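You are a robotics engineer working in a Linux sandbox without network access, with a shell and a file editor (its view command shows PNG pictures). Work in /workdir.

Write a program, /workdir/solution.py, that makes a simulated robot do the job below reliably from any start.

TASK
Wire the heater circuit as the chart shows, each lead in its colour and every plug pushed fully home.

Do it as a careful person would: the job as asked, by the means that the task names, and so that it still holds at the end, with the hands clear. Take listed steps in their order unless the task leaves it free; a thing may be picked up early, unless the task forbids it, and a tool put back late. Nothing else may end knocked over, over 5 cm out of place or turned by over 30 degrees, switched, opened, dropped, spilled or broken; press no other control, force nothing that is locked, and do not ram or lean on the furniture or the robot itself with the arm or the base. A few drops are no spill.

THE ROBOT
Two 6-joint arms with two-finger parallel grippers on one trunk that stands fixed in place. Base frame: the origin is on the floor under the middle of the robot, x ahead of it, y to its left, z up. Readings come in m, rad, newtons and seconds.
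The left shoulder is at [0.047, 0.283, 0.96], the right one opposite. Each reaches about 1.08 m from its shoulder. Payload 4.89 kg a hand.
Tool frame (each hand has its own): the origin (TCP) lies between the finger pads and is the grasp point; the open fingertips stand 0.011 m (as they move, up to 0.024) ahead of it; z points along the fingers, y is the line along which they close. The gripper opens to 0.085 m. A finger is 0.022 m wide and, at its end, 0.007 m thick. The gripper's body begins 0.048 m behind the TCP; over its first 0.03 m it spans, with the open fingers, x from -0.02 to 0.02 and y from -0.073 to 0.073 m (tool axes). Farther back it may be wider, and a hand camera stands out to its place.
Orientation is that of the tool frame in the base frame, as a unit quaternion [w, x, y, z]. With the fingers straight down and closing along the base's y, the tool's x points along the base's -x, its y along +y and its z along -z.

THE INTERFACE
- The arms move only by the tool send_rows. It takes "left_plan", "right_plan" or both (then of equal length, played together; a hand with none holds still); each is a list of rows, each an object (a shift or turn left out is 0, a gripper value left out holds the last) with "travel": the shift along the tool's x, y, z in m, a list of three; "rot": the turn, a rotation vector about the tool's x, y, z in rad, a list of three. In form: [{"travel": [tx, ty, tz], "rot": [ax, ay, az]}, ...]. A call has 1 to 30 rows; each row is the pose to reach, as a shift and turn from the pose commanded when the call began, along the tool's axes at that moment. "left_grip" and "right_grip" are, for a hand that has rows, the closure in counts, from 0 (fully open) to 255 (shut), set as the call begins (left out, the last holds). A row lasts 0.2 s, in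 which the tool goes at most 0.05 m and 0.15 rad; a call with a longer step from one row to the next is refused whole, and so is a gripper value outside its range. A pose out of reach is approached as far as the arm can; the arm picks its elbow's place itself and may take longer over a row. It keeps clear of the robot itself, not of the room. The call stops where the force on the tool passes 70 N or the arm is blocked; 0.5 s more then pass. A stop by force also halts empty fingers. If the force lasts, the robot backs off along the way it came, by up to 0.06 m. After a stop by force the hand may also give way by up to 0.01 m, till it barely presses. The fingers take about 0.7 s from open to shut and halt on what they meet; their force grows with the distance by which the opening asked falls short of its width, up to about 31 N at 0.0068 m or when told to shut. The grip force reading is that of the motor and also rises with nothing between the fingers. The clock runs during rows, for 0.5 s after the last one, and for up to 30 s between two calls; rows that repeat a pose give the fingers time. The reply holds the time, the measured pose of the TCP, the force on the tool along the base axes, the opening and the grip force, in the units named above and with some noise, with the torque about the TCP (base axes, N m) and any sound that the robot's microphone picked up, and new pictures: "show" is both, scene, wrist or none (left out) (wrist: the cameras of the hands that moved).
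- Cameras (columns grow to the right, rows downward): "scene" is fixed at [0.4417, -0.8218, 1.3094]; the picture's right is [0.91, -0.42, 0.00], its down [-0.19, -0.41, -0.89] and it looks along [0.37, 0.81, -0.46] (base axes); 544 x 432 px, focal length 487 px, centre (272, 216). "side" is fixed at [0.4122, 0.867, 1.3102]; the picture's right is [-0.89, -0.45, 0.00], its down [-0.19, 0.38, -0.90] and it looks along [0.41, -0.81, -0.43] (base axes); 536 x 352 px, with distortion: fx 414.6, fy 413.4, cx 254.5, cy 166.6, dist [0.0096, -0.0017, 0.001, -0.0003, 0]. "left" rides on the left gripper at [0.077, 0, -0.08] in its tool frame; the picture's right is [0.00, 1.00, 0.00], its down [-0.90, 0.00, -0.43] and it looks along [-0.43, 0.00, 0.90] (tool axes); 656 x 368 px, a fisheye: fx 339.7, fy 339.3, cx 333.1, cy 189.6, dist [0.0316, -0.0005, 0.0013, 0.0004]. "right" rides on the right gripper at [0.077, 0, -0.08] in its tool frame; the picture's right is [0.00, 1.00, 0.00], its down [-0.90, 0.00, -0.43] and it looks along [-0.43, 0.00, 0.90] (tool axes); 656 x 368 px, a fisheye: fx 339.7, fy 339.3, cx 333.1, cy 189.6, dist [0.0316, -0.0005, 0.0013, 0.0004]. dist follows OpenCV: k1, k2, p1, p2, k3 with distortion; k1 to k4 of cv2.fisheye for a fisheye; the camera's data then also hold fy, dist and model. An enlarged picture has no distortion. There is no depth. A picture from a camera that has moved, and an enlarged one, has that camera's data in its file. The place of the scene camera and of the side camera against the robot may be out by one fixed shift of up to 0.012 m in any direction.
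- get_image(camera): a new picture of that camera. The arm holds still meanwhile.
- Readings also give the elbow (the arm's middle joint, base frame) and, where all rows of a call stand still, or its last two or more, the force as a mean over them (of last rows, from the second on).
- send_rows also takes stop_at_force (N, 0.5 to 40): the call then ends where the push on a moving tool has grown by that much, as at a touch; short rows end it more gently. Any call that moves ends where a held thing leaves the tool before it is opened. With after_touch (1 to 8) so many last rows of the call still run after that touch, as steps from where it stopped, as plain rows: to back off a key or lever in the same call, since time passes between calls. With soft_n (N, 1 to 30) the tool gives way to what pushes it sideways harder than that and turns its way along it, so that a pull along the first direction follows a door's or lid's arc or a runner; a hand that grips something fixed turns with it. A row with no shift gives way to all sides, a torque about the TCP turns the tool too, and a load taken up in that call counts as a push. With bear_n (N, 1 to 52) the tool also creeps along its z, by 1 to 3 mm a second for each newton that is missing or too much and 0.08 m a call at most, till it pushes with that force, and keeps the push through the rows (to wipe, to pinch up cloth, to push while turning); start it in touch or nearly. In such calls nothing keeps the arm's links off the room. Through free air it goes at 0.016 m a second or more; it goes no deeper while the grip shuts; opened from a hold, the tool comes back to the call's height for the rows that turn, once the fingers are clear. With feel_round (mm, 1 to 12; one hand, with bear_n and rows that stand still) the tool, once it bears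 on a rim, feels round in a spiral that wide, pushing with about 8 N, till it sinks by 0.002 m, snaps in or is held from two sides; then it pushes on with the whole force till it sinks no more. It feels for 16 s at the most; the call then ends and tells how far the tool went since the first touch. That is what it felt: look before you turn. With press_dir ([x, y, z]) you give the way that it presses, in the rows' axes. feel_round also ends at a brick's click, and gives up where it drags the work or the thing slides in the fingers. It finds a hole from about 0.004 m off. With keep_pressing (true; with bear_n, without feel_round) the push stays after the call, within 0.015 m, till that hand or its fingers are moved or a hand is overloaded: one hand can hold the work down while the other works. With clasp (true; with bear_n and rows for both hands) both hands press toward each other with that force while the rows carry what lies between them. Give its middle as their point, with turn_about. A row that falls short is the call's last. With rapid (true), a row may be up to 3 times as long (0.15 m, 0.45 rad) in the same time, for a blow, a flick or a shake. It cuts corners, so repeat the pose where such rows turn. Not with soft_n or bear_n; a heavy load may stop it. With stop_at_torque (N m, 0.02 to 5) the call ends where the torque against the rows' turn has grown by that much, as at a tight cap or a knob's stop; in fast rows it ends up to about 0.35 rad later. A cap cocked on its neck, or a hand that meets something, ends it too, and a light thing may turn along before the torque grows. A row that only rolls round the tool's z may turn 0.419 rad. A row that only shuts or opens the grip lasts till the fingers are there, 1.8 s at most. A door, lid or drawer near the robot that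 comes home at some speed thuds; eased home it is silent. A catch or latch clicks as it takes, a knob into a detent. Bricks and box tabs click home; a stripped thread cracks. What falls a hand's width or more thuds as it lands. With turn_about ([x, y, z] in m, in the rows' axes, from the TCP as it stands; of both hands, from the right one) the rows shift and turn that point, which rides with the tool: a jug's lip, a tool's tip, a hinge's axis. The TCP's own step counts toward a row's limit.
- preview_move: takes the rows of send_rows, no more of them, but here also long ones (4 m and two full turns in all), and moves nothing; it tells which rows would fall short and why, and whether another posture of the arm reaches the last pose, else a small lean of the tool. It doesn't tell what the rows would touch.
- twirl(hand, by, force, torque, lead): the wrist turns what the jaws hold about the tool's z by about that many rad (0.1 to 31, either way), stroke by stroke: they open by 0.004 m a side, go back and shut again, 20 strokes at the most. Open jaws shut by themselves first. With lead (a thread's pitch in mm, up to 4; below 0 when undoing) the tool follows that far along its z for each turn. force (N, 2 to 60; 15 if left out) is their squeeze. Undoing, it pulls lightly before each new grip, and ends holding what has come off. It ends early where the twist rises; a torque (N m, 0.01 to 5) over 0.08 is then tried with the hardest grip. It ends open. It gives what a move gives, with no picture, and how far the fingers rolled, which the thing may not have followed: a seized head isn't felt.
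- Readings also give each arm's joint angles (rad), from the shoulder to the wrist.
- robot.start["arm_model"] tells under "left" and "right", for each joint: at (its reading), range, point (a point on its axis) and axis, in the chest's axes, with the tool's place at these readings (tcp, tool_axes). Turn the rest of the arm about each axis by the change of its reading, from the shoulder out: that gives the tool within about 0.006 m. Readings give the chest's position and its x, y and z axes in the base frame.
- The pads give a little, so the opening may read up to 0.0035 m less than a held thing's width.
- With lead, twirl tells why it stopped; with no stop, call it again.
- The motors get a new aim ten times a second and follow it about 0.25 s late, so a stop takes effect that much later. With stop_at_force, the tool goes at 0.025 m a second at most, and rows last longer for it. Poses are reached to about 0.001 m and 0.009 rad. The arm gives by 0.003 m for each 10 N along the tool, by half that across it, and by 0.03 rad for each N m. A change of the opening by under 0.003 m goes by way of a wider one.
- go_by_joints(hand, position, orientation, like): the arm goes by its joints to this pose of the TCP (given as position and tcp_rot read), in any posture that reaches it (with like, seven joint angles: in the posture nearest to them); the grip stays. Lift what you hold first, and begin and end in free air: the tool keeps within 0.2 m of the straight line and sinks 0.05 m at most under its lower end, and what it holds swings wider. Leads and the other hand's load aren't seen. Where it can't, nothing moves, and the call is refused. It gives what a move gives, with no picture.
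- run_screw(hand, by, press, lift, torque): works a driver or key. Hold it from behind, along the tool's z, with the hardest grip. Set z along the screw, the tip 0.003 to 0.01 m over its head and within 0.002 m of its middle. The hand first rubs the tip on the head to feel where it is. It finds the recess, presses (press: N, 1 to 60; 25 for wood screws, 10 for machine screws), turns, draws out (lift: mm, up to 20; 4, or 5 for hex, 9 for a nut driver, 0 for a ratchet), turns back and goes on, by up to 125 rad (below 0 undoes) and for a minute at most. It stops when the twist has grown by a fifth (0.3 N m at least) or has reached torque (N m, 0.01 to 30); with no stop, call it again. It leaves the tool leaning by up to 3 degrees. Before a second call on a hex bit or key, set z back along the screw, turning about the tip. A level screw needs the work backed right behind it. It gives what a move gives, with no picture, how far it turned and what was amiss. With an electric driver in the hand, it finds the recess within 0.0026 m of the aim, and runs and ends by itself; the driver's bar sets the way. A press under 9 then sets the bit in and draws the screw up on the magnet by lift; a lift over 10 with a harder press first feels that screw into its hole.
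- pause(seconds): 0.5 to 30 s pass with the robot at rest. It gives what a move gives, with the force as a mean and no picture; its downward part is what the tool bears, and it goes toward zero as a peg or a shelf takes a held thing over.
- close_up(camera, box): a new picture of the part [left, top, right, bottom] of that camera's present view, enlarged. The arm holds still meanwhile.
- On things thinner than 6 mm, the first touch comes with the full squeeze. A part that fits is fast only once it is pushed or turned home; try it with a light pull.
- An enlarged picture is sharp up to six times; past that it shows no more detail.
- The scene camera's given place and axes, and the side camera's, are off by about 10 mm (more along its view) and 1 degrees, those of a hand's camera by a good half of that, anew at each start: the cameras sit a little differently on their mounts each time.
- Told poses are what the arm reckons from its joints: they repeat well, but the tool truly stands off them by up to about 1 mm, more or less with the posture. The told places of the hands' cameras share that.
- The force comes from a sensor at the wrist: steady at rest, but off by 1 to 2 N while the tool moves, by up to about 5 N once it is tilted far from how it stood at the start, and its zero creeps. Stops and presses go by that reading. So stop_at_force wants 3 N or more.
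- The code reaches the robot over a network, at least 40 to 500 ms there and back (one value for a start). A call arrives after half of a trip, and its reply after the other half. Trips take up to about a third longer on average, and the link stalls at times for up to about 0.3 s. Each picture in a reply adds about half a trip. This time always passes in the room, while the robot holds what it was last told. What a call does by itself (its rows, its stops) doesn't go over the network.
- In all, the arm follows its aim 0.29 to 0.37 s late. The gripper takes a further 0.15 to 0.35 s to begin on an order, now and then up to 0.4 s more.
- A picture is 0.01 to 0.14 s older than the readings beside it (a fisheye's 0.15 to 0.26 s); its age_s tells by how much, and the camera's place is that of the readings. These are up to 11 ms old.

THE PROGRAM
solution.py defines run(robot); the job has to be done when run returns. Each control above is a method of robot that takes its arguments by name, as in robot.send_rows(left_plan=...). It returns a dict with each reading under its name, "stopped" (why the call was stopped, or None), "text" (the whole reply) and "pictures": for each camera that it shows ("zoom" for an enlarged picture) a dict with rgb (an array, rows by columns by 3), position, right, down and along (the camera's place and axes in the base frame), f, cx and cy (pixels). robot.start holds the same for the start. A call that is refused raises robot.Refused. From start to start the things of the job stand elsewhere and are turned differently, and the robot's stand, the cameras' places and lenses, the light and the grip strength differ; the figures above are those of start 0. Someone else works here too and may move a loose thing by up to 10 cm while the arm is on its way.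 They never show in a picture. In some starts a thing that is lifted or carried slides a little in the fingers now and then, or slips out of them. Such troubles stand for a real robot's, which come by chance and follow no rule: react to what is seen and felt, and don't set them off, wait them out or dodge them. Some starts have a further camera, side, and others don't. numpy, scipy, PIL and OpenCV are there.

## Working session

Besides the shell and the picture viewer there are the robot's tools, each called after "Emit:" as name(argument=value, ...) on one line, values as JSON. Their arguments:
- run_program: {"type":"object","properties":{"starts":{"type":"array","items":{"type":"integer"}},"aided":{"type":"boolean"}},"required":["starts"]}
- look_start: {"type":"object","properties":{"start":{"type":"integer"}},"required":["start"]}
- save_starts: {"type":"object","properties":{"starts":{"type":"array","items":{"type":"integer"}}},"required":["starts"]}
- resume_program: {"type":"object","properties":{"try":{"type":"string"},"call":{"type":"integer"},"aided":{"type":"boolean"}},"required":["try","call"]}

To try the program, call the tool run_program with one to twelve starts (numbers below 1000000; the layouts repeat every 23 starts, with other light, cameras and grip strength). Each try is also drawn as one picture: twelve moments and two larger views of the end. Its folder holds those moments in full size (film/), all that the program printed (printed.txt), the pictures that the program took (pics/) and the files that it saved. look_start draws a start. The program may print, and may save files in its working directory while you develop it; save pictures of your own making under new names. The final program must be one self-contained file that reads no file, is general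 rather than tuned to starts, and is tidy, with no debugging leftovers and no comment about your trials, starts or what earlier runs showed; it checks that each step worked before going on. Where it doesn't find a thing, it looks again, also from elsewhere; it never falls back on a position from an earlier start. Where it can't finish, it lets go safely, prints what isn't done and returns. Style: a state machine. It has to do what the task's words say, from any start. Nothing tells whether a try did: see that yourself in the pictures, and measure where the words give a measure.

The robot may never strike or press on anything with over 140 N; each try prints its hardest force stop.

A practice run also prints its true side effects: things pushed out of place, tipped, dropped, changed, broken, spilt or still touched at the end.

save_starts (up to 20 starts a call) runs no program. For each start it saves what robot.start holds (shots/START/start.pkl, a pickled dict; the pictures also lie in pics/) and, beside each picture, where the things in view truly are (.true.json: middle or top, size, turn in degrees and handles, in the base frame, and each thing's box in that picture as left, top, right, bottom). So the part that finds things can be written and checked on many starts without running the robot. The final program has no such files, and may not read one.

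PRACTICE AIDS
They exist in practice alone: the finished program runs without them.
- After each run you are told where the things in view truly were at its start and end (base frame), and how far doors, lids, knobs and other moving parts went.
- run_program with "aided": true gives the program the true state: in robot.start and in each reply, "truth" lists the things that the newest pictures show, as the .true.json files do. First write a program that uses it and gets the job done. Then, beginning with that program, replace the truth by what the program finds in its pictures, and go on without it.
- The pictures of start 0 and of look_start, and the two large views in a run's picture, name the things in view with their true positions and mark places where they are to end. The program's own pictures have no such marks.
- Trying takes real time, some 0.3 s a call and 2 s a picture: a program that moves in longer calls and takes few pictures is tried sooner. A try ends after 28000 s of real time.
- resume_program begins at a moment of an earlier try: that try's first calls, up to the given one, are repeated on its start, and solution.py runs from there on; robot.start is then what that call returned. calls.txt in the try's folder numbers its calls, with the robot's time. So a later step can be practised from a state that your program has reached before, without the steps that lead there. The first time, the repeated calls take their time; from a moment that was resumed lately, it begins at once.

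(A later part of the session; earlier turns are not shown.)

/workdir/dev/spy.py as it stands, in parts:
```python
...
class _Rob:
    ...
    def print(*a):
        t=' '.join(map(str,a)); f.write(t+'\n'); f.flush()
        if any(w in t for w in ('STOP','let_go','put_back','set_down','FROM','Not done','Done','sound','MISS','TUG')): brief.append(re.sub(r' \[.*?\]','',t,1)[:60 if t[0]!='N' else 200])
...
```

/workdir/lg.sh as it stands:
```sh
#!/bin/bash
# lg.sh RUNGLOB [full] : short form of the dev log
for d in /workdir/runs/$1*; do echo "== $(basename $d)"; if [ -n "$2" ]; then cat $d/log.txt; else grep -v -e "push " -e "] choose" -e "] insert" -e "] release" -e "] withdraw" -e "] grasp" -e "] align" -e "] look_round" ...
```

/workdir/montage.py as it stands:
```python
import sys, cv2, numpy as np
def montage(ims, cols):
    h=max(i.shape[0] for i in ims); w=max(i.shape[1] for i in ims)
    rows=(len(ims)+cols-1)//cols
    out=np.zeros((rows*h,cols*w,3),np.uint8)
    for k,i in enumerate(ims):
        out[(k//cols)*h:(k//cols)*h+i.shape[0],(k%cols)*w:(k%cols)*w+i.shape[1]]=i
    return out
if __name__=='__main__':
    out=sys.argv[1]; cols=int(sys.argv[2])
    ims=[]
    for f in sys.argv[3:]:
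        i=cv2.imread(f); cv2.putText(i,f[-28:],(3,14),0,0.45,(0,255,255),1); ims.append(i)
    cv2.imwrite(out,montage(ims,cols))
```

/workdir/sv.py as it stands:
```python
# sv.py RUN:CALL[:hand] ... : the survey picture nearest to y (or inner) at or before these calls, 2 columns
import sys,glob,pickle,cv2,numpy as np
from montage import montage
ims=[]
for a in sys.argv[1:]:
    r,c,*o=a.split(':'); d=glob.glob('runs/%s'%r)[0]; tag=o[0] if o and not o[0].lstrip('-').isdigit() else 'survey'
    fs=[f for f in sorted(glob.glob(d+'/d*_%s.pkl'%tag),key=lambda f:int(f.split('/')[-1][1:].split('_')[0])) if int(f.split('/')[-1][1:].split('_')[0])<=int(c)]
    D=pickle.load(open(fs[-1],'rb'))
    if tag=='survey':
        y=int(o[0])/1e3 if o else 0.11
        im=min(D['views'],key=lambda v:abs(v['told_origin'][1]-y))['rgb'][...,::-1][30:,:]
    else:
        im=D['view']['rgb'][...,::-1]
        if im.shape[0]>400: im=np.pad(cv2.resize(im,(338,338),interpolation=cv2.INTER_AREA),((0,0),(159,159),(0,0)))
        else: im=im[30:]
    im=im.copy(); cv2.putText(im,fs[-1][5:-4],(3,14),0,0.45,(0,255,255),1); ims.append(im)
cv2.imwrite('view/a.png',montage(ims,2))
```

Emit:
run_program(starts=[61,62,63,64,65,66,67,68,69,70,71,72])

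```text
start 61: the program ran to its end; ended at 393 s after 233 calls; force stops 0; side effects: ci blue lead is still touched; picture: runs/026_start61/film.png
truly, at the start (base frame, m): red lead middle [0.699, 0.321, 0.743]; red plug middle [0.801, 0.336, 0.746], turned -114.0 degrees; red plug middle [0.757, 0.235, 0.746], turned -114.0 degrees; red lead middle [0.769, 0.0, 0.743]; red plug middle [0.852, 0.062, 0.746], turned -85.0 degrees; red plug middle [0.861, -0.048, 0.746], turned -85.0 degrees; black lead middle [0.749, -0.093, 0.743]; black plug middle [0.845, 0.01, 0.746], turned -98.0 degrees; black plug middle [0.858, -0.209, 0.746], turned -93.0 degrees; yellow lead middle [0.659, -0.463, 0.743]; yellow plug middle [0.742, -0.402, 0.746], turned -86.0 degrees; yellow plug middle [0.75, -0.512, 0.746], turned -86.0 degrees; blue lead middle [0.769, -0.33, 0.743]; blue plug middle [0.856, -0.275, 0.746], turned -90.0 degrees; blue plug middle [0.857, -0.386, 0.746], turned -90.0 degrees
truly, at the end (base frame, m): red lead middle [0.699, 0.321, 0.743]; red plug middle [0.801, 0.336, 0.746], turned -114.0 degrees; red plug middle [0.757, 0.235, 0.746], turned -114.0 degrees; red lead middle [0.769, 0.0, 0.743]; red plug middle [0.852, 0.062, 0.746], turned -85.0 degrees; red plug middle [0.861, -0.048, 0.746], turned -85.0 degrees; black lead middle [0.749, -0.093, 0.743]; black plug middle [0.845, 0.01, 0.746], turned -98.0 degrees; black plug middle [0.858, -0.209, 0.746], turned -93.0 degrees; yellow lead middle [0.755, -0.239, 0.756]; yellow plug middle [0.88, -0.21, 0.785], turned -90.0 degrees; yellow plug middle [0.771, -0.339, 0.746], turned -121.0 degrees; blue lead middle [0.795, -0.32, 0.806]; blue plug middle [0.878,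 -0.251, 0.786], turned -86.0 degrees; blue plug middle [0.879, -0.375, 0.785], turned -90.0 degrees
18    #232 STOP stopped in row 2 (right hand): the force on the;    #233 STOP stopped in row 8 (right hand): the force on the; Not done (a cable is caught on the fingers): the black lead from supply - to heater -; the red lead from supply + to ammeter +; the red lead from ammeter - to heater +; the yellow lead from heater V+  951

start 62: the program crashed; ended at 1813 s after 901 calls; force stops 0; side effects: none; picture: runs/026_start62/film.png
truly, at the start (base frame, m): red lead middle [0.834, 0.349, 0.743]; red plug middle [0.925, 0.398, 0.746], turned -94.0 degrees; red plug middle [0.918, 0.288, 0.746], turned -94.0 degrees; red lead middle [0.713, 0.04, 0.743]; red plug middle [0.789, 0.109, 0.746], turned -80.0 degrees; red plug middle [0.808, 0.001, 0.746], turned -80.0 degrees; black lead middle [0.71, -0.15, 0.743]; black plug middle [0.819, -0.042, 0.746], turned -94.0 degrees; black plug middle [0.803, -0.272, 0.746], turned -94.0 degrees; yellow lead middle [0.745, -0.302, 0.743]; yellow plug middle [0.824, -0.239, 0.746], turned -85.0 degrees; yellow plug middle [0.839, -0.348, 0.746], turned -84.0 degrees; blue lead middle [0.673, -0.263, 0.745]; blue plug middle [0.758, -0.205, 0.746], turned -88.0 degrees; blue plug middle [0.762, -0.316, 0.746], turned -89.0 degrees
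truly, at the end (base frame, m): red lead middle [0.838, 0.073, 0.772]; red plug middle [0.779, 0.054, 0.755], turned 94.0 degrees; red plug middle [0.88, 0.045, 0.785], turned -90.0 degrees; red lead middle [0.793, -0.037, 0.772]; red plug middle [0.88, 0.005, 0.785], turned -90.0 degrees; red plug middle [0.88, -0.08, 0.785], turned -90.0 degrees; black lead middle [0.8, 0.025, 0.757]; black plug middle [0.88, 0.16, 0.785], turned -90.0 degrees; black plug middle [0.88, -0.12, 0.785], turned -90.0 degrees; yellow lead middle [0.796, -0.223, 0.769]; yellow plug middle [0.88, -0.16, 0.785], turned -90.0 degrees; yellow plug middle [0.88, -0.285, 0.785], turned -90.0 degrees; blue lead middle [0.796, -0.263, 0.769]; blue plug middle [0.88, -0.2, 0.785], turned -90.0 degrees; blue plug middle [0.88, -0.325, 0.785], turned -90.0 degrees
27 #815 approach guard red (878,45) FROM 2 gap -0.1 left yaw 0 ; #858 approach guard red (879,120) FROM 1 gap -0.1 left yaw 0; #901 approach guard red (878,45) FROM 2 gap -0.1 left yaw 0  3292
call cap

start 63: the program ran to its end; ended at 787 s after 362 calls; force stops 0; side effects: none; picture: runs/026_start63/film.png
truly, at the start (base frame, m): red lead middle [0.647, 0.323, 0.742]; red plug middle [0.747, 0.344, 0.746], turned -110.0 degrees; red plug middle [0.709, 0.241, 0.746], turned -110.0 degrees; red lead middle [0.772, 0.186, 0.743]; red plug middle [0.856, 0.245, 0.746], turned -87.0 degrees; red plug middle [0.862, 0.136, 0.746], turned -87.0 degrees; black lead middle [0.745, -0.045, 0.742]; black plug middle [0.835, 0.079, 0.746], turned -85.0 degrees; black plug middle [0.856, -0.15, 0.746], turned -85.0 degrees; yellow lead middle [0.867, -0.458, 0.743]; yellow plug middle [0.964, -0.42, 0.746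], turned -101.0 degrees; yellow plug middle [0.943, -0.528, 0.746], turned -101.0 degrees; blue lead middle [0.773, -0.3, 0.743]; blue plug middle [0.862, -0.247, 0.746], turned -91.0 degrees; blue plug middle [0.859, -0.357, 0.746], turned -91.0 degrees
truly, at the end (base frame, m): red lead middle [0.794, 0.082, 0.768]; red plug middle [0.88, 0.12, 0.785], turned -90.0 degrees; red plug middle [0.88, 0.045, 0.785], turned -90.0 degrees; red lead middle [0.796, -0.038, 0.763]; red plug middle [0.88, 0.005, 0.785], turned -90.0 degrees; red plug middle [0.88, -0.08, 0.785], turned -90.0 degrees; black lead middle [0.792, 0.019, 0.764]; black plug middle [0.88, 0.16, 0.785], turned -90.0 degrees; black plug middle [0.88, -0.12, 0.785], turned -90.0 degrees; yellow lead middle [0.796, -0.223, 0.769]; yellow plug middle [0.88, -0.16, 0.785], turned -90.0 degrees; yellow plug middle [0.88, -0.285, 0.785], turned -90.0 degrees; blue lead middle [0.797, -0.262, 0.768]; blue plug middle [0.88, -0.2, 0.785], turned -90.0 degrees; blue plug middle [0.88, -0.325, 0.785], turned -90.0 degrees
5 #278 DROP let_go at yaw -89; #278 let_go z 344.6 open 0.0; Done: all ten plugs are home. 1507

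start 64: the program ran to its end; ended at 742 s after 386 calls; force stops 0; side effects: none; picture: runs/026_start64/film.png
truly, at the start (base frame, m): red lead middle [0.653, 0.242, 0.743]; red plug middle [0.717, 0.323, 0.746], turned -71.0 degrees; red plug middle [0.753, 0.219, 0.746], turned -71.0 degrees; red lead middle [0.7, 0.132, 0.743]; red plug middle [0.795, 0.173, 0.746], turned -99.0 degrees; red plug middle [0.777, 0.064, 0.746], turned -99.0 degrees; black lead middle [0.634, -0.115, 0.743]; black plug middle [0.703, 0.024, 0.746], turned -73.0 degrees; black plug middle [0.761, -0.198, 0.746], turned -76.0 degrees; yellow lead middle [0.705, -0.428, 0.743]; yellow plug middle [0.787, -0.365, 0.746], turned -84.0 degrees; yellow plug middle [0.797, -0.474, 0.746], turned -84.0 degrees; blue lead middle [0.62, -0.12, 0.744]; blue plug middle [0.681, -0.037, 0.746], turned -68.0 degrees; blue plug middle [0.721, -0.139, 0.746], turned -68.0 degrees
truly, at the end (base frame, m): red lead middle [0.746, 0.132, 0.764]; red plug middle [0.83, 0.17, 0.785], turned -90.0 degrees; red plug middle [0.83, 0.095, 0.785], turned -90.0 degrees; red lead middle [0.744, 0.012, 0.769]; red plug middle [0.83, 0.055, 0.785], turned -90.0 degrees; red plug middle [0.83, -0.03, 0.785], turned -90.0 degrees; black lead middle [0.745, 0.069, 0.761]; black plug middle [0.83, 0.21, 0.785], turned -90.0 degrees; black plug middle [0.83, -0.07, 0.785], turned -90.0 degrees; yellow lead middle [0.747, -0.173, 0.767]; yellow plug middle [0.83, -0.11, 0.785], turned -90.0 degrees; yellow plug middle [0.83, -0.235, 0.785], turned -90.0 degrees; blue lead middle [0.748, -0.214, 0.767]; blue plug middle [0.83, -0.275, 0.785], turned 90.0 degrees; blue plug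 middle [0.83, -0.15, 0.785], turned 90.0 degrees
7 #304 DROP let_go at yaw -90; #304 let_go z 173.0 open 0.0; Done: all ten plugs are home. 1497

start 65: the program ran to its end; ended at 822 s after 390 calls; force stops 0; side effects: none; picture: runs/026_start65/film.png
truly, at the start (base frame, m): red lead middle [0.838, 0.402, 0.743]; red plug middle [0.941, 0.413, 0.746], turned -116.0 degrees; red plug middle [0.893, 0.314, 0.746], turned -116.0 degrees; red lead middle [0.765, 0.098, 0.743]; red plug middle [0.861, 0.135, 0.746], turned -101.0 degrees; red plug middle [0.84, 0.027, 0.746], turned -101.0 degrees; black lead middle [0.673, -0.15, 0.742]; black plug middle [0.787, -0.04, 0.746], turned -89.0 degrees; black plug middle [0.763, -0.262, 0.746], turned -88.0 degrees; yellow lead middle [0.764, -0.326, 0.744]; yellow plug middle [0.858, -0.274, 0.746], turned -97.0 degrees; yellow plug middle [0.844, -0.384, 0.746], turned -97.0 degrees; blue lead middle [0.695, -0.171, 0.743]; blue plug middle [0.798, -0.138, 0.746], turned -100.0 degrees; blue plug middle [0.763, -0.234, 0.746], turned -93.0 degrees
truly, at the end (base frame, m): red lead middle [0.796, 0.083, 0.763]; red plug middle [0.88, 0.12, 0.785], turned -90.0 degrees; red plug middle [0.88, 0.045, 0.785], turned -90.0 degrees; red lead middle [0.794, -0.038, 0.77]; red plug middle [0.88, 0.005, 0.785], turned -90.0 degrees; red plug middle [0.88, -0.08, 0.785], turned -90.0 degrees; black lead middle [0.795, 0.018, 0.761]; black plug middle [0.88, 0.159, 0.785], turned -90.0 degrees; black plug middle [0.88, -0.12, 0.785], turned -90.0 degrees; yellow lead middle [0.797, -0.23, 0.771]; yellow plug middle [0.88, -0.16, 0.785], turned -90.0 degrees; yellow plug middle [0.88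, -0.285, 0.785], turned -90.0 degrees; blue lead middle [0.797, -0.262, 0.766]; blue plug middle [0.88, -0.2, 0.785], turned -90.0 degrees; blue plug middle [0.88, -0.325, 0.785], turned -90.0 degrees
7 #307 DROP let_go at yaw -82; #307 let_go z 130.4 open 0.0; Done: all ten plugs are home. 1678

start 66: the program ran to its end; ended at 840 s after 415 calls; force stops 0; side effects: none; picture: runs/026_start66/film.png
truly, at the start (base frame, m): red lead middle [0.771, 0.409, 0.743]; red plug middle [0.851, 0.474, 0.746], turned -83.0 degrees; red plug middle [0.864, 0.365, 0.746], turned -83.0 degrees; red lead middle [0.672, 0.22, 0.743]; red plug middle [0.722, 0.31, 0.746], turned -61.0 degrees; red plug middle [0.775, 0.214, 0.746], turned -61.0 degrees; black lead middle [0.731, -0.035, 0.743]; black plug middle [0.825, 0.087, 0.746], turned -86.0 degrees; black plug middle [0.84, -0.143, 0.746], turned -86.0 degrees; yellow lead middle [0.771, -0.35, 0.743]; yellow plug middle [0.834, -0.268, 0.746], turned -70.0 degrees; yellow plug middle [0.872, -0.372, 0.746], turned -70.0 degrees; blue lead middle [0.766, -0.163, 0.743]; blue plug middle [0.852, -0.107, 0.746], turned -89.0 degrees; blue plug middle [0.854, -0.217, 0.746], turned -89.0 degrees
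truly, at the end (base frame, m): red lead middle [0.794, 0.182, 0.768]; red plug middle [0.88, 0.22, 0.785], turned -90.0 degrees; red plug middle [0.88, 0.145, 0.785], turned -90.0 degrees; red lead middle [0.794, 0.062, 0.769]; red plug middle [0.88, 0.105, 0.785], turned -90.0 degrees; red plug middle [0.88, 0.02, 0.785], turned -90.0 degrees; black lead middle [0.797, 0.119, 0.757]; black plug middle [0.88, 0.26, 0.785], turned -90.0 degrees; black plug middle [0.88, -0.02, 0.785], turned -90.0 degrees; yellow lead middle [0.796, -0.122, 0.768]; yellow plug middle [0.88, -0.06, 0.785], turned -90.0 degrees; yellow plug middle [0.88, -0.185, 0.785], turned -90.0 degrees; blue lead middle [0.795, -0.161, 0.771]; blue plug middle [0.88, -0.1, 0.785], turned -90.0 degrees; blue plug middle [0.88, -0.225, 0.785], turned -90.0 degrees
7 #339 DROP let_go at yaw 45; #339 let_go z 84.9 open 0.0; Done: all ten plugs are home. 1641

start 67: the program ran to its end; ended at 741 s after 397 calls; force stops 0; side effects: none; picture: runs/026_start67/film.png
truly, at the start (base frame, m): red lead middle [0.644, 0.333, 0.744]; red plug middle [0.741, 0.368, 0.746], turned -103.0 degrees; red plug middle [0.717, 0.261, 0.746], turned -103.0 degrees; red lead middle [0.616, 0.255, 0.743]; red plug middle [0.699, 0.317, 0.746], turned -86.0 degrees; red plug middle [0.706, 0.206, 0.746], turned -85.0 degrees; black lead middle [0.69, 0.101, 0.742]; black plug middle [0.783, 0.223, 0.746], turned -86.0 degrees; black plug middle [0.8, -0.006, 0.746], turned -86.0 degrees; yellow lead middle [0.618, -0.246, 0.743]; yellow plug middle [0.69, -0.171, 0.746], turned -75.0 degrees; yellow plug middle [0.717, -0.279, 0.746], turned -76.0 degrees; blue lead middle [0.677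, -0.138, 0.743]; blue plug middle [0.739, -0.045, 0.746], turned -75.0 degrees; blue plug middle [0.768, -0.151, 0.746], turned -75.0 degrees
truly, at the end (base frame, m): red lead middle [0.746, 0.182, 0.765]; red plug middle [0.83, 0.22, 0.785], turned -90.0 degrees; red plug middle [0.83, 0.145, 0.785], turned -90.0 degrees; red lead middle [0.746, 0.063, 0.765]; red plug middle [0.83, 0.105, 0.785], turned -90.0 degrees; red plug middle [0.83, 0.02, 0.785], turned -90.0 degrees; black lead middle [0.748, 0.122, 0.758]; black plug middle [0.83, 0.26, 0.785], turned -90.0 degrees; black plug middle [0.83, -0.02, 0.785], turned -90.0 degrees; yellow lead middle [0.744, -0.123, 0.775]; yellow plug middle [0.83, -0.06, 0.785], turned -90.0 degrees; yellow plug middle [0.83, -0.185, 0.785], turned -90.0 degrees; blue lead middle [0.752, -0.179, 0.763]; blue plug middle [0.83, -0.1, 0.785], turned -90.0 degrees; blue plug middle [0.83, -0.225, 0.785], turned -90.0 degrees
7 #309 DROP let_go at yaw 69; #309 let_go z 119.8 open 0.0; Done: all ten plugs are home. 1476

start 68: the program ran to its end; ended at 817 s after 390 calls; force stops 0; side effects: none; picture: runs/026_start68/film.png
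truly, at the start (base frame, m): red lead middle [0.822, 0.301, 0.743]; red plug middle [0.887, 0.38, 0.746], turned -72.0 degrees; red plug middle [0.922, 0.276, 0.746], turned -72.0 degrees; red lead middle [0.773, 0.051, 0.744]; red plug middle [0.864, 0.099, 0.746], turned -95.0 degrees; red plug middle [0.856, -0.011, 0.746], turned -95.0 degrees; black lead middle [0.703, -0.026, 0.742]; black plug middle [0.833, 0.055, 0.746], turned -107.0 degrees; black plug middle [0.767, -0.166, 0.746], turned -107.0 degrees; yellow lead middle [0.711, -0.36, 0.744]; yellow plug middle [0.774, -0.278, 0.746], turned -71.0 degrees; yellow plug middle [0.812, -0.384, 0.746], turned -71.0 degrees; blue lead middle [0.738, -0.262, 0.743]; blue plug middle [0.83, -0.215, 0.746], turned -95.0 degrees; blue plug middle [0.82, -0.325, 0.746], turned -95.0 degrees
truly, at the end (base frame, m): red lead middle [0.793, 0.083, 0.77]; red plug middle [0.88, 0.12, 0.785], turned -90.0 degrees; red plug middle [0.88, 0.044, 0.785], turned -90.0 degrees; red lead middle [0.797, -0.038, 0.763]; red plug middle [0.88, 0.005, 0.785], turned -90.0 degrees; red plug middle [0.88, -0.08, 0.785], turned -90.0 degrees; black lead middle [0.793, 0.02, 0.765]; black plug middle [0.88, 0.16, 0.785], turned -90.0 degrees; black plug middle [0.88, -0.12, 0.785], turned -90.0 degrees; yellow lead middle [0.796, -0.215, 0.786]; yellow plug middle [0.88, -0.16, 0.785], turned -90.0 degrees; yellow plug middle [0.88, -0.285, 0.785], turned -90.0 degrees; blue lead middle [0.797, -0.262, 0.767]; blue plug middle [0.88, -0.2, 0.785], turned -90.0 degrees; blue plug middle [0.88, -0.325, 0.785], turned -90.0 degrees
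7 #128 DROP let_go at yaw -29; #128 let_go z 84.3 open 0.0; Done: all ten plugs are home. 1519

start 69: the program ran to its end; ended at 700 s after 385 calls; force stops 0; side effects: none; picture: runs/026_start69/film.png
truly, at the start (base frame, m): red lead middle [0.855, 0.45, 0.743]; red plug middle [0.955, 0.476, 0.746], turned -107.0 degrees; red plug middle [0.922, 0.371, 0.746], turned -107.0 degrees; red lead middle [0.767, 0.279, 0.743]; red plug middle [0.858, 0.326, 0.746], turned -95.0 degrees; red plug middle [0.85, 0.217, 0.746], turned -95.0 degrees; black lead middle [0.734, -0.108, 0.743]; black plug middle [0.796, 0.024, 0.746], turned -73.0 degrees; black plug middle [0.863, -0.196, 0.746], turned -73.0 degrees; yellow lead middle [0.773, -0.369, 0.743]; yellow plug middle [0.861, -0.315, 0.746], turned -90.0 degrees; yellow plug middle [0.86, -0.425, 0.746], turned -90.0 degrees; blue lead middle [0.689, -0.071, 0.743]; blue plug middle [0.792, -0.077, 0.746], turned -125.0 degrees; blue plug middle [0.729, -0.167, 0.746], turned -125.0 degrees
truly, at the end (base frame, m): red lead middle [0.796, 0.133, 0.763]; red plug middle [0.88, 0.17, 0.785], turned -90.0 degrees; red plug middle [0.88, 0.095, 0.785], turned -90.0 degrees; red lead middle [0.794, 0.012, 0.77]; red plug middle [0.88, 0.055, 0.785], turned -90.0 degrees; red plug middle [0.88, -0.03, 0.785], turned -90.0 degrees; black lead middle [0.796, 0.07, 0.765]; black plug middle [0.88, 0.21, 0.785], turned -89.0 degrees; black plug middle [0.88, -0.07, 0.785], turned -90.0 degrees; yellow lead middle [0.796, -0.172, 0.768]; yellow plug middle [0.88, -0.11, 0.785], turned -90.0 degrees; yellow plug middle [0.88, -0.235, 0.785], turned -90.0 degrees; blue lead middle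 [0.796, -0.212, 0.77]; blue plug middle [0.88, -0.15, 0.785], turned -90.0 degrees; blue plug middle [0.88, -0.275, 0.785], turned -90.0 degrees
7 #150 DROP let_go at yaw 0; #150 let_go z 83.9 open 0.0; Done: all ten plugs are home. 1459

start 70: the program ran to its end; ended at 684 s after 355 calls; force stops 0; side effects: none; picture: runs/026_start70/film.png
truly, at the start (base frame, m): red lead middle [0.746, 0.455, 0.743]; red plug middle [0.843, 0.488, 0.746], turned -103.0 degrees; red plug middle [0.818, 0.381, 0.746], turned -103.0 degrees; red lead middle [0.765, 0.196, 0.743]; red plug middle [0.862, 0.233, 0.746], turned -102.0 degrees; red plug middle [0.84, 0.125, 0.746], turned -102.0 degrees; black lead middle [0.698, -0.039, 0.743]; black plug middle [0.814, 0.074, 0.746], turned -91.0 degrees; black plug middle [0.778, -0.173, 0.746], turned -99.0 degrees; yellow lead middle [0.735, -0.379, 0.743]; yellow plug middle [0.811, -0.309, 0.746], turned -80.0 degrees; yellow plug middle [0.831, -0.418, 0.746], turned -80.0 degrees; blue lead middle [0.695, -0.086, 0.744]; blue plug middle [0.763, -0.015, 0.746], turned -76.0 degrees; blue plug middle [0.795, -0.103, 0.746], turned -69.0 degrees
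truly, at the end (base frame, m): red lead middle [0.793, 0.181, 0.771]; red plug middle [0.88, 0.22, 0.785], turned -90.0 degrees; red plug middle [0.88, 0.145, 0.785], turned -90.0 degrees; red lead middle [0.797, 0.062, 0.762]; red plug middle [0.88, 0.105, 0.785], turned -90.0 degrees; red plug middle [0.88, 0.02, 0.785], turned -90.0 degrees; black lead middle [0.793, 0.12, 0.766]; black plug middle [0.88, 0.26, 0.785], turned -90.0 degrees; black plug middle [0.88, -0.02, 0.785], turned -90.0 degrees; yellow lead middle [0.796, -0.122, 0.771]; yellow plug middle [0.88, -0.06, 0.785], turned -90.0 degrees; yellow plug middle [0.88, -0.185, 0.785], turned -90.0 degrees; blue lead middle [0.796, -0.163, 0.769]; blue plug middle [0.88, -0.1, 0.785], turned -90.0 degrees; blue plug middle [0.88, -0.225, 0.785], turned -90.0 degrees
2 #75 approach red (880,18) FROM 4 gap -0.1 left yaw 0 lean 14; Done: all ten plugs are home. 1380

start 71: the program ran to its end; ended at 997 s after 520 calls; force stops 0; side effects: none; picture: runs/026_start71/film.png
truly, at the start (base frame, m): red lead middle [0.771, 0.439, 0.743]; red plug middle [0.875, 0.437, 0.746], turned -123.0 degrees; red plug middle [0.815, 0.345, 0.746], turned -123.0 degrees; red lead middle [0.695, 0.059, 0.743]; red plug middle [0.741, 0.147, 0.746], turned -60.0 degrees; red plug middle [0.801, 0.057, 0.746], turned -62.0 degrees; black lead middle [0.68, 0.007, 0.743]; black plug middle [0.797, 0.103, 0.746], turned -99.0 degrees; black plug middle [0.764, -0.124, 0.746], turned -101.0 degrees; yellow lead middle [0.628, -0.292, 0.743]; yellow plug middle [0.705, -0.229, 0.746], turned -84.0 degrees; yellow plug middle [0.724, -0.322, 0.746], turned -76.0 degrees; blue lead middle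 [0.72, -0.219, 0.743]; blue plug middle [0.805, -0.163, 0.746], turned -88.0 degrees; blue plug middle [0.81, -0.273, 0.746], turned -89.0 degrees
truly, at the end (base frame, m): red lead middle [0.752, 0.115, 0.771]; red plug middle [0.83, 0.17, 0.785], turned -90.0 degrees; red plug middle [0.83, 0.095, 0.785], turned 90.0 degrees; red lead middle [0.743, 0.014, 0.771]; red plug middle [0.83, 0.055, 0.785], turned -90.0 degrees; red plug middle [0.83, -0.03, 0.785], turned -90.0 degrees; black lead middle [0.743, 0.066, 0.761]; black plug middle [0.83, 0.21, 0.785], turned 86.0 degrees; black plug middle [0.83, -0.07, 0.785], turned -90.0 degrees; yellow lead middle [0.746, -0.173, 0.769]; yellow plug middle [0.83, -0.11, 0.785], turned -90.0 degrees; yellow plug middle [0.83, -0.235, 0.785], turned -90.0 degrees; blue lead middle [0.747, -0.213, 0.767]; blue plug middle [0.83, -0.15, 0.785], turned -90.0 degrees; blue plug middle [0.83, -0.275, 0.785], turned -90.0 degrees
17 #358 let_go z 3.1 open 2.9; #451 approach guard red (828,-30) FROM 4 gap -0.1 right yaw ; Done: all ten plugs are home. 1972

start 72: the program ran to its end; ended at 1096 s after 575 calls; force stops 0; side effects: none; picture: runs/026_start72/film.png
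truly, at the start (base frame, m): red lead middle [0.647, 0.215, 0.742]; red plug middle [0.715, 0.292, 0.746], turned -74.0 degrees; red plug middle [0.746, 0.186, 0.746], turned -74.0 degrees; red lead middle [0.745, 0.198, 0.743]; red plug middle [0.825, 0.263, 0.746], turned -83.0 degrees; red plug middle [0.838, 0.153, 0.746], turned -83.0 degrees; black lead middle [0.645, -0.129, 0.738]; black plug middle [0.727, 0.0, 0.746], turned -82.0 degrees; black plug middle [0.761, -0.227, 0.746], turned -81.0 degrees; yellow lead middle [0.836, -0.442, 0.743]; yellow plug middle [0.895, -0.358, 0.746], turned -67.0 degrees; yellow plug middle [0.938, -0.459, 0.746], turned -67.0 degrees; blue lead middle [0.759, -0.165, 0.746]; blue plug middle [0.852, -0.133, 0.746], turned -99.0 degrees; blue plug middle [0.835, -0.241, 0.746], turned -99.0 degrees
truly, at the end (base frame, m): red lead middle [0.793, 0.129, 0.771]; red plug middle [0.88, 0.17, 0.785], turned -91.0 degrees; red plug middle [0.88, 0.095, 0.785], turned -90.0 degrees; red lead middle [0.795, 0.01, 0.767]; red plug middle [0.88, 0.055, 0.785], turned -90.0 degrees; red plug middle [0.88, -0.03, 0.785], turned -90.0 degrees; black lead middle [0.819, 0.066, 0.763]; black plug middle [0.88, 0.21, 0.785], turned -90.0 degrees; black plug middle [0.88, -0.07, 0.785], turned -90.0 degrees; yellow lead middle [0.796, -0.172, 0.77]; yellow plug middle [0.88, -0.11, 0.785], turned -90.0 degrees; yellow plug middle [0.88, -0.235, 0.785], turned -90.0 degrees; blue lead middle [0.797, -0.205, 0.772]; blue plug middle [0.88, -0.15, 0.785], turned -90.0 degrees; blue plug middle [0.88, -0.275, 0.785], turned -90.0 degrees
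26    #500 STOP stopped in row 18 (left hand): the force on the; #500 let_go z 4.9 open 11.5; Done: all ten plugs are home. 2054
```

```bash
cd /workdir; ./lg.sh 026_start61 | grep -v -e "fit " -e inspect -e "] carry" | cut -c1-130; grep -n "wired" runs/026_start61/log.txt | tail -2 | cut -c1-250; ls runs/026_start61/*survey.pkl | tail -3; tail -22 runs/026_start61/log.txt | cut -c1-120
```

```text
== 026_start61
#0 [0s/0s] calibrate 
#49 [136s/42s] approach blue (857,-383) right yaw 0 lean 14 -> 9 land [752, -255]
#74 [252s/96s] approach blue (735,-238) right yaw 59 lean 14 -> 7 land None
#82 DROP let_go at [-160.5, -249.6, 110.4] yaw 59
#82 [278s/113s] let_go z 84.4 open 0.0
#95 [326s/129s] approach blue (747,-224) right yaw 59 lean 14 -> 7 land None
#120 [441s/172s] approach yellow (741,-400) right yaw 7 lean 14 -> 6 land [735, -390]
#145 [559s/225s] approach yellow (725,-400) right yaw -82 lean 14 -> 8 land None
#154 DROP let_go at [-159.6, -383.9, 110.0] yaw -75
#154 [589s/242s] let_go z 84.0 open 0.0
#167 [625s/259s] approach guard yellow (799,-362) right yaw -45 lean 14 -> 8 land None
#192 [750s/306s] approach guard yellow (876,-334) FROM 8 gap 2.8 right yaw 0 lean 14 -> 8 land None
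#216 [847s/347s] approach yellow (876,-334) FROM 8 gap 2.7 right yaw 0 lean 14 -> 8 land None
#221 [870s/360s] set_down z 38.6 open 11.6
   #222 STOP stopped in row 5 (right hand): the force on the tool changed by as much as was asked; the commanded pose now lies on 
   #224 STOP stopped in row 14 (right hand): the force on the tool changed by as much as was asked; the commanded pose now lies on
#224 [914s/376s] let_go z 2.5 open 11.6
   #226 STOP stopped in row 6 (right hand): the force on the tool changed by as much as was asked; the commanded pose now lies on 
   #228 STOP stopped in row 3 (right hand): the force on the tool changed by as much as was asked; the commanded pose now lies on 
   #229 STOP stopped in row 6 (right hand): the force on the tool changed by as much as was asked; the commanded pose now lies on 
   #230 STOP stopped in row 2 (right hand): the force on the tool changed by as much as was asked; the commanded pose now lies on 
   #231 STOP stopped in row 7 (right hand): the force on the tool changed by as much as was asked; the commanded pose now lies on 
   #232 STOP stopped in row 2 (right hand): the force on the tool changed by as much as was asked; the commanded pose now lies on 
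   #233 STOP stopped in row 8 (right hand): the force on the tool changed by as much as was asked; the commanded pose now lies on 
Not done (a cable is caught on the fingers): the black lead from supply - to heater -; the red lead from supply + to ammeter +; th
113:   wired 6:-0.1 7:-0.0 8:2.8 9:-0.1 loose red(802,335,-22|0.87>y235) red(756,235,-22|0.85>y335) red(863,-45,7|0.70>y64) red(852,64,7|0.66>y-45) bla(844,10,-7|0.64>y-211) bla(869,-211,0|0.51>y10)
132:   wired 6:-0.1 7:-0.0 8:2.7 9:-0.1 loose red(802,335,-22|0.88>y235) red(756,235,-22|0.84>y335) red(863,-45,7|0.72>y62) red(852,62,0|0.68>y-45) bla(846,10,-7|0.68>y-211) bla(869,-211,0|0.52>y10)
runs/026_start61/d167_survey.pkl
runs/026_start61/d192_survey.pkl
runs/026_start61/d216_survey.pkl
#214 [839s/343s] inspect 
   socket [0.1, -0.2, 0.1] score 0.81
   fit yellow seat 8 [-2.7, -0.1, -0.0] yaw -0.3 pitch -0.1 score 1.51
#216 [846s/347s] choose 
   wired 6:-0.1 7:-0.0 8:2.7 9:-0.1 loose red(802,335,-22|0.88>y235) red(756,235,-22|0.84>y335) red(863,-45,7|0.72>y62) 
#216 [847s/347s] approach yellow (876,-334) FROM 8 gap 2.7 right yaw 0 lean 14 -> 8 land None
#218 [851s/352s] grasp 
#220 [864s/357s] carry z 37.8 open 11.6
#221 [870s/360s] set_down z 38.6 open 11.6
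   #222 STOP stopped in row 5 (right hand): the force on the tool changed by as much as was asked; the commanded pose no
   #224 STOP stopped in row 14 (right hand): the force on the tool changed by as much as was asked; the commanded pose n
#224 [914s/376s] let_go z 2.5 open 11.6
#224 [914s/376s] release 
#225 [919s/378s] withdraw 
   #226 STOP stopped in row 6 (right hand): the force on the tool changed by as much as was asked; the commanded pose no
   #228 STOP stopped in row 3 (right hand): the force on the tool changed by as much as was asked; the commanded pose no
   #229 STOP stopped in row 6 (right hand): the force on the tool changed by as much as was asked; the commanded pose no
   #230 STOP stopped in row 2 (right hand): the force on the tool changed by as much as was asked; the commanded pose no
   #231 STOP stopped in row 7 (right hand): the force on the tool changed by as much as was asked; the commanded pose no
   #232 STOP stopped in row 2 (right hand): the force on the tool changed by as much as was asked; the commanded pose no
   #233 STOP stopped in row 8 (right hand): the force on the tool changed by as much as was asked; the commanded pose no
Not done (a cable is caught on the fingers): the black lead from supply - to heater -; the red lead from supply + to amm
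```

```bash
cd /workdir && grep -e "] approach" -e DROP -e "^   wired" -e "set_down" -e put_back -e let_go runs/026_start62/log.txt | sed 's/\[[0-9s/]*\] //; s/:-\?0\.[0-9]//g' | cut -c1-120 | tail -42
```

```text
   wired 2 3 4 loose bla(805,-271,-7|0.81>y-41) bla(821,-41,0|0.71>y-271) yel(843,-347,7|0.92>y-237) yel(827,-237,7|0.88
#261 approach guard black (805,-271) right yaw -7 lean 14 -> 5 land [737, -400]
   wired 2 3 4 5 loose bla(740,-390,-120|0.79>5) yel(841,-347,7|0.91>y-237) yel(827,-237,7|0.89>y-347) blu(763,-318,0|0.
#288 approach yellow (841,-347) right yaw 7 lean 14 -> 8 land [718, -86]
   wired 2 3 4 5 8 loose bla(708,-404,-67|0.81>5) yel(736,-104,75|0.82>8) blu(764,-230,-22|0.84>y-262) blu(757,-262,15|0
#314 approach yellow (736,-104) right yaw 75 lean 14 -> 6 land None
   wired 2 3 4 5 6 8 loose bla(708,-404,-67|0.79>5) blu(753,-264,15|0.91>y-228) blu(756,-228,-29|0.46>y-264)
#339 approach guard blue (753,-264) right yaw 15 lean 14 -> 9 land [718, -106]
   wired 2 3 4 5 6 8 9 loose blu(732,-128,82|0.87>9)
#365 approach blue (732,-128) right yaw 82 lean 14 -> 7 land None
   wired 2 3 4 5 6 7 8 9 loose 
#390 approach black (881,-119) FROM 5 gap -0.1 left yaw 0 lean 24 -> 5 land [716, 160]
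   wired 2 3 4 5 6 7 8 9 loose bla(729,49,0|0.71>5)
#415 approach black (729,49) left yaw 0 lean 14 -> 0 land None
   wired 0 2 3 4 5 6 7 8 9 loose 
#439 approach red (879,45) FROM 2 gap -0.2 left yaw 0 lean 14 -> 1 land [717, -61]
#442 let_go z 44.9 open 19.4
   wired 0 2 3 4 5 6 7 8 9 loose 
#473 approach guard red (878,45) FROM 2 gap 0.1 left yaw 0 lean 14 -> 1 land [750, 300]
#476 let_go z 44.4 open 19.1
   wired 0 2 3 4 5 6 7 8 9 loose 
#507 approach guard red (878,45) FROM 2 gap 0.1 left yaw 0 lean 14 -> 1 land [699, -1]
   wired 0 1 3 4 5 6 7 8 9 loose 
#550 approach red (878,120) FROM 1 gap 0.2 left yaw 0 lean 14 -> 1 land [697, 339]
   wired 0 1 3 4 5 6 7 8 9 loose 
#575 approach guard red (878,120) FROM 1 gap -0.1 left yaw 0 lean 14 -> 1 land [698, 259]
   wired 0 1 3 4 5 6 7 8 9 loose 
#600 approach guard red (878,120) FROM 1 gap -0.1 left yaw 0 lean 14 -> 2 land [768, 205]
   wired 0 2 3 4 5 6 7 8 9 loose 
#643 approach guard red (878,45) FROM 2 gap -0.0 left yaw 0 lean 14 -> 1 land [734, -1]
   wired 0 1 3 4 5 6 7 8 9 loose 
#686 approach guard red (879,120) FROM 1 gap -0.2 left yaw 0 lean 14 -> 2 land [716, 165]
   wired 0 2 3 4 5 6 7 8 9 loose 
#729 approach guard red (878,45) FROM 2 gap -0.1 right yaw 0 lean 20 -> 1 land [735, -101]
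   wired 0 1 3 4 5 6 7 8 9 loose 
#772 approach guard red (879,120) FROM 1 gap -0.2 left yaw 0 lean 14 -> 2 land [698, 224]
   wired 0 2 3 4 5 6 7 8 9 loose 
#815 approach guard red (878,45) FROM 2 gap -0.1 left yaw 0 lean 14 -> 1 land [734, -1]
   wired 0 1 3 4 5 6 7 8 9 loose 
#858 approach guard red (879,120) FROM 1 gap -0.1 left yaw 0 lean 14 -> 2 land [768, 225]
   wired 0 2 3 4 5 6 7 8 9 loose 
#901 approach guard red (878,45) FROM 2 gap -0.1 left yaw 0 lean 14 -> 1 land [767, 340]
```

```bash
cd /workdir && grep -e "] approach" -e DROP -e "^   wired" -e "set_down" -e put_back -e let_go -e STOP runs/026_start62/log.txt | sed 's/\[[0-9s/]*\] //; s/:-\?0\.[0-9]//g' | cut -c1-150 | head -24; python3 sv.py 026_start61:167:-330 026_start61:192:-330 026_start61:192:seat 026_start62:261:110 026_start62:339:-110 026_start62:365:-110 026_start62:390:110 026_start62:550:110; python3 - <<'E'
import cv2
a=cv2.imread('view/a.png'); import glob
b=cv2.imread(sorted(glob.glob('runs/026_start61/film/*.png'))[-1]); print(b.shape)
E
```

```text
   wired  loose red(792,110,7|0.79>y0) red(809,0,7|0.71>y110) red(926,398,-7|0.70>y288) red(919,288,-7|0.68>y398) bla(805,-271,-7|0.80>y-41) bla(821,-
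#53 approach red (809,0) right yaw 7 lean 14 -> 4 land None
   wired 4 loose red(926,398,0|0.74>y288) red(792,112,52|0.69>4) red(919,288,0|0.66>y398) bla(805,-271,-7|0.82>y-41) bla(821,-41,-7|0.70>y-271) yel(84
#77 approach red (792,112) left yaw 52 lean 14 -> 3 land None
#86 DROP let_go at [-83.5, 28.9, 110.9] yaw 13
#86 let_go z 84.8 open 0.0
   wired 4 loose red(853,46,15|0.77>4) red(926,398,-7|0.69>y288) red(919,288,-7|0.68>y398) bla(805,-271,-7|0.80>y-41) bla(821,-41,-7|0.74>y-271) yel(8
#99 approach red (853,46) left yaw 15 lean 14 -> 3 land None
   wired 3 4 loose red(926,398,0|0.72>y288) red(921,288,0|0.70>y398) bla(805,-271,-7|0.81>y-41) bla(821,-41,-7|0.74>y-271) yel(843,-347,7|0.91>y-237) 
#123 approach red (926,398) left yaw 0 lean 14 -> 1 land [699, -1]
#132 DROP let_go at [-211.2, 43.7, 342.5] yaw 90
#132 let_go z 316.4 open 0.0
   wired 3 4 loose red(685,-26,37|0.78>-) bla(805,-271,-7|0.81>y-41) bla(821,-41,-7|0.75>y-271) yel(841,-347,7|0.91>y-237) yel(827,-237,7|0.89>y-347) 
#145 approach red (685,-26) left yaw 37 lean 14 -> 2 land [751, 225]
#154 DROP let_go at [-159.5, 116.0, 276.4] yaw -89
#154 let_go z 250.3 open 0.0
   wired 3 4 loose red(716,175,-22|0.75>y133) red(742,133,-90|0.73>y175) bla(805,-271,-7|0.80>y-41) bla(821,-41,-7|0.74>y-271) yel(843,-347,7|0.91>y-2
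#167 approach red (716,175) left yaw -22 lean 14 -> 2 land None
   wired 2:3.1 3 4 loose bla(805,-271,-7|0.82>y-41) bla(821,-41,-7|0.74>y-271) yel(827,-237,7|0.91>y-347) yel(841,-347,7|0.91>y-237) blu(765,-316,0|0.
#191 approach guard red (875,45) FROM 2 gap 3.1 left yaw 0 lean 11 -> 2 land None
   wired 2:2.9 3 4 loose bla(805,-271,-7|0.82>y-41) bla(821,-41,-7|0.74>y-271) yel(841,-347,7|0.90>y-237) yel(827,-237,7|0.87>y-347) blu(765,-316,0|0.
#215 approach guard red (875,45) FROM 2 gap 2.9 left yaw 0 lean 14 -> 2 land None
#221 set_down z 35.8 open 11.5
   #223 STOP stopped in row 19 (left hand): the force on the tool changed by as much as was asked; the commanded pose now lies on the row's line, as f
(400, 640, 3)
```

View /workdir/view/a.png

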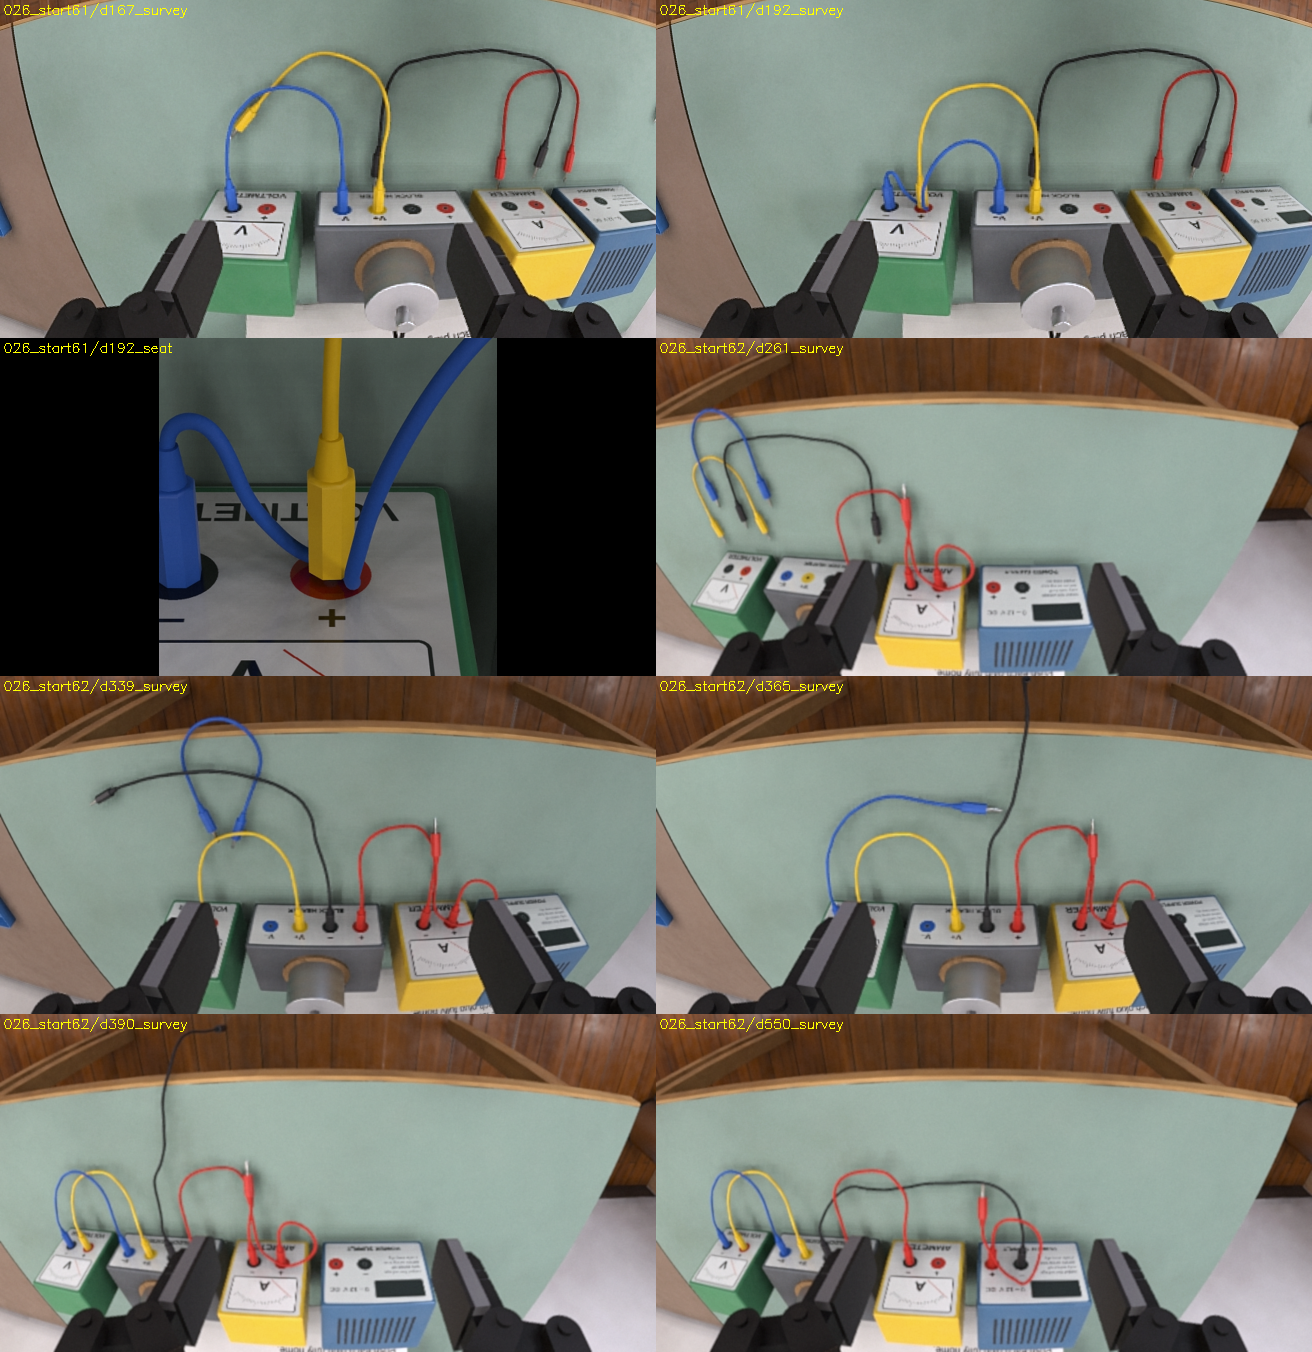

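```bash
cd /workdir && python3 sv.py 026_start62:145:110 026_start62:167:110 026_start62:180:held 026_start62:191:110 026_start62:240:110 026_start62:525:held; grep -e "] approach" -e DROP -e "^   wired" -e "set_down" -e put_back -e let_go -e STOP runs/026_start62/log.txt | sed 's/\[[0-9s/]*\] //; s/:-\?0\.[0-9]//g' | cut -c1-150 | sed -n 25,28p
```

```text
#223 let_go z -0.1 open 11.5
   wired 3 4 loose red(811,30,-67|0.67>y63) red(779,63,0|0.65>y30) bla(805,-271,-7|0.81>y-41) bla(821,-41,-7|0.75>y-271) yel(843,-347,7|0.92>y-237) ye
#236 approach guard red (779,63) left yaw 0 lean 24 -> 2 land [716, 165]
   wired 2 3 4 loose bla(805,-271,-7|0.81>y-41) bla(821,-41,0|0.71>y-271) yel(843,-347,7|0.92>y-237) yel(827,-237,7|0.88>y-347) blu(765,-316,0|0.94>y-
```

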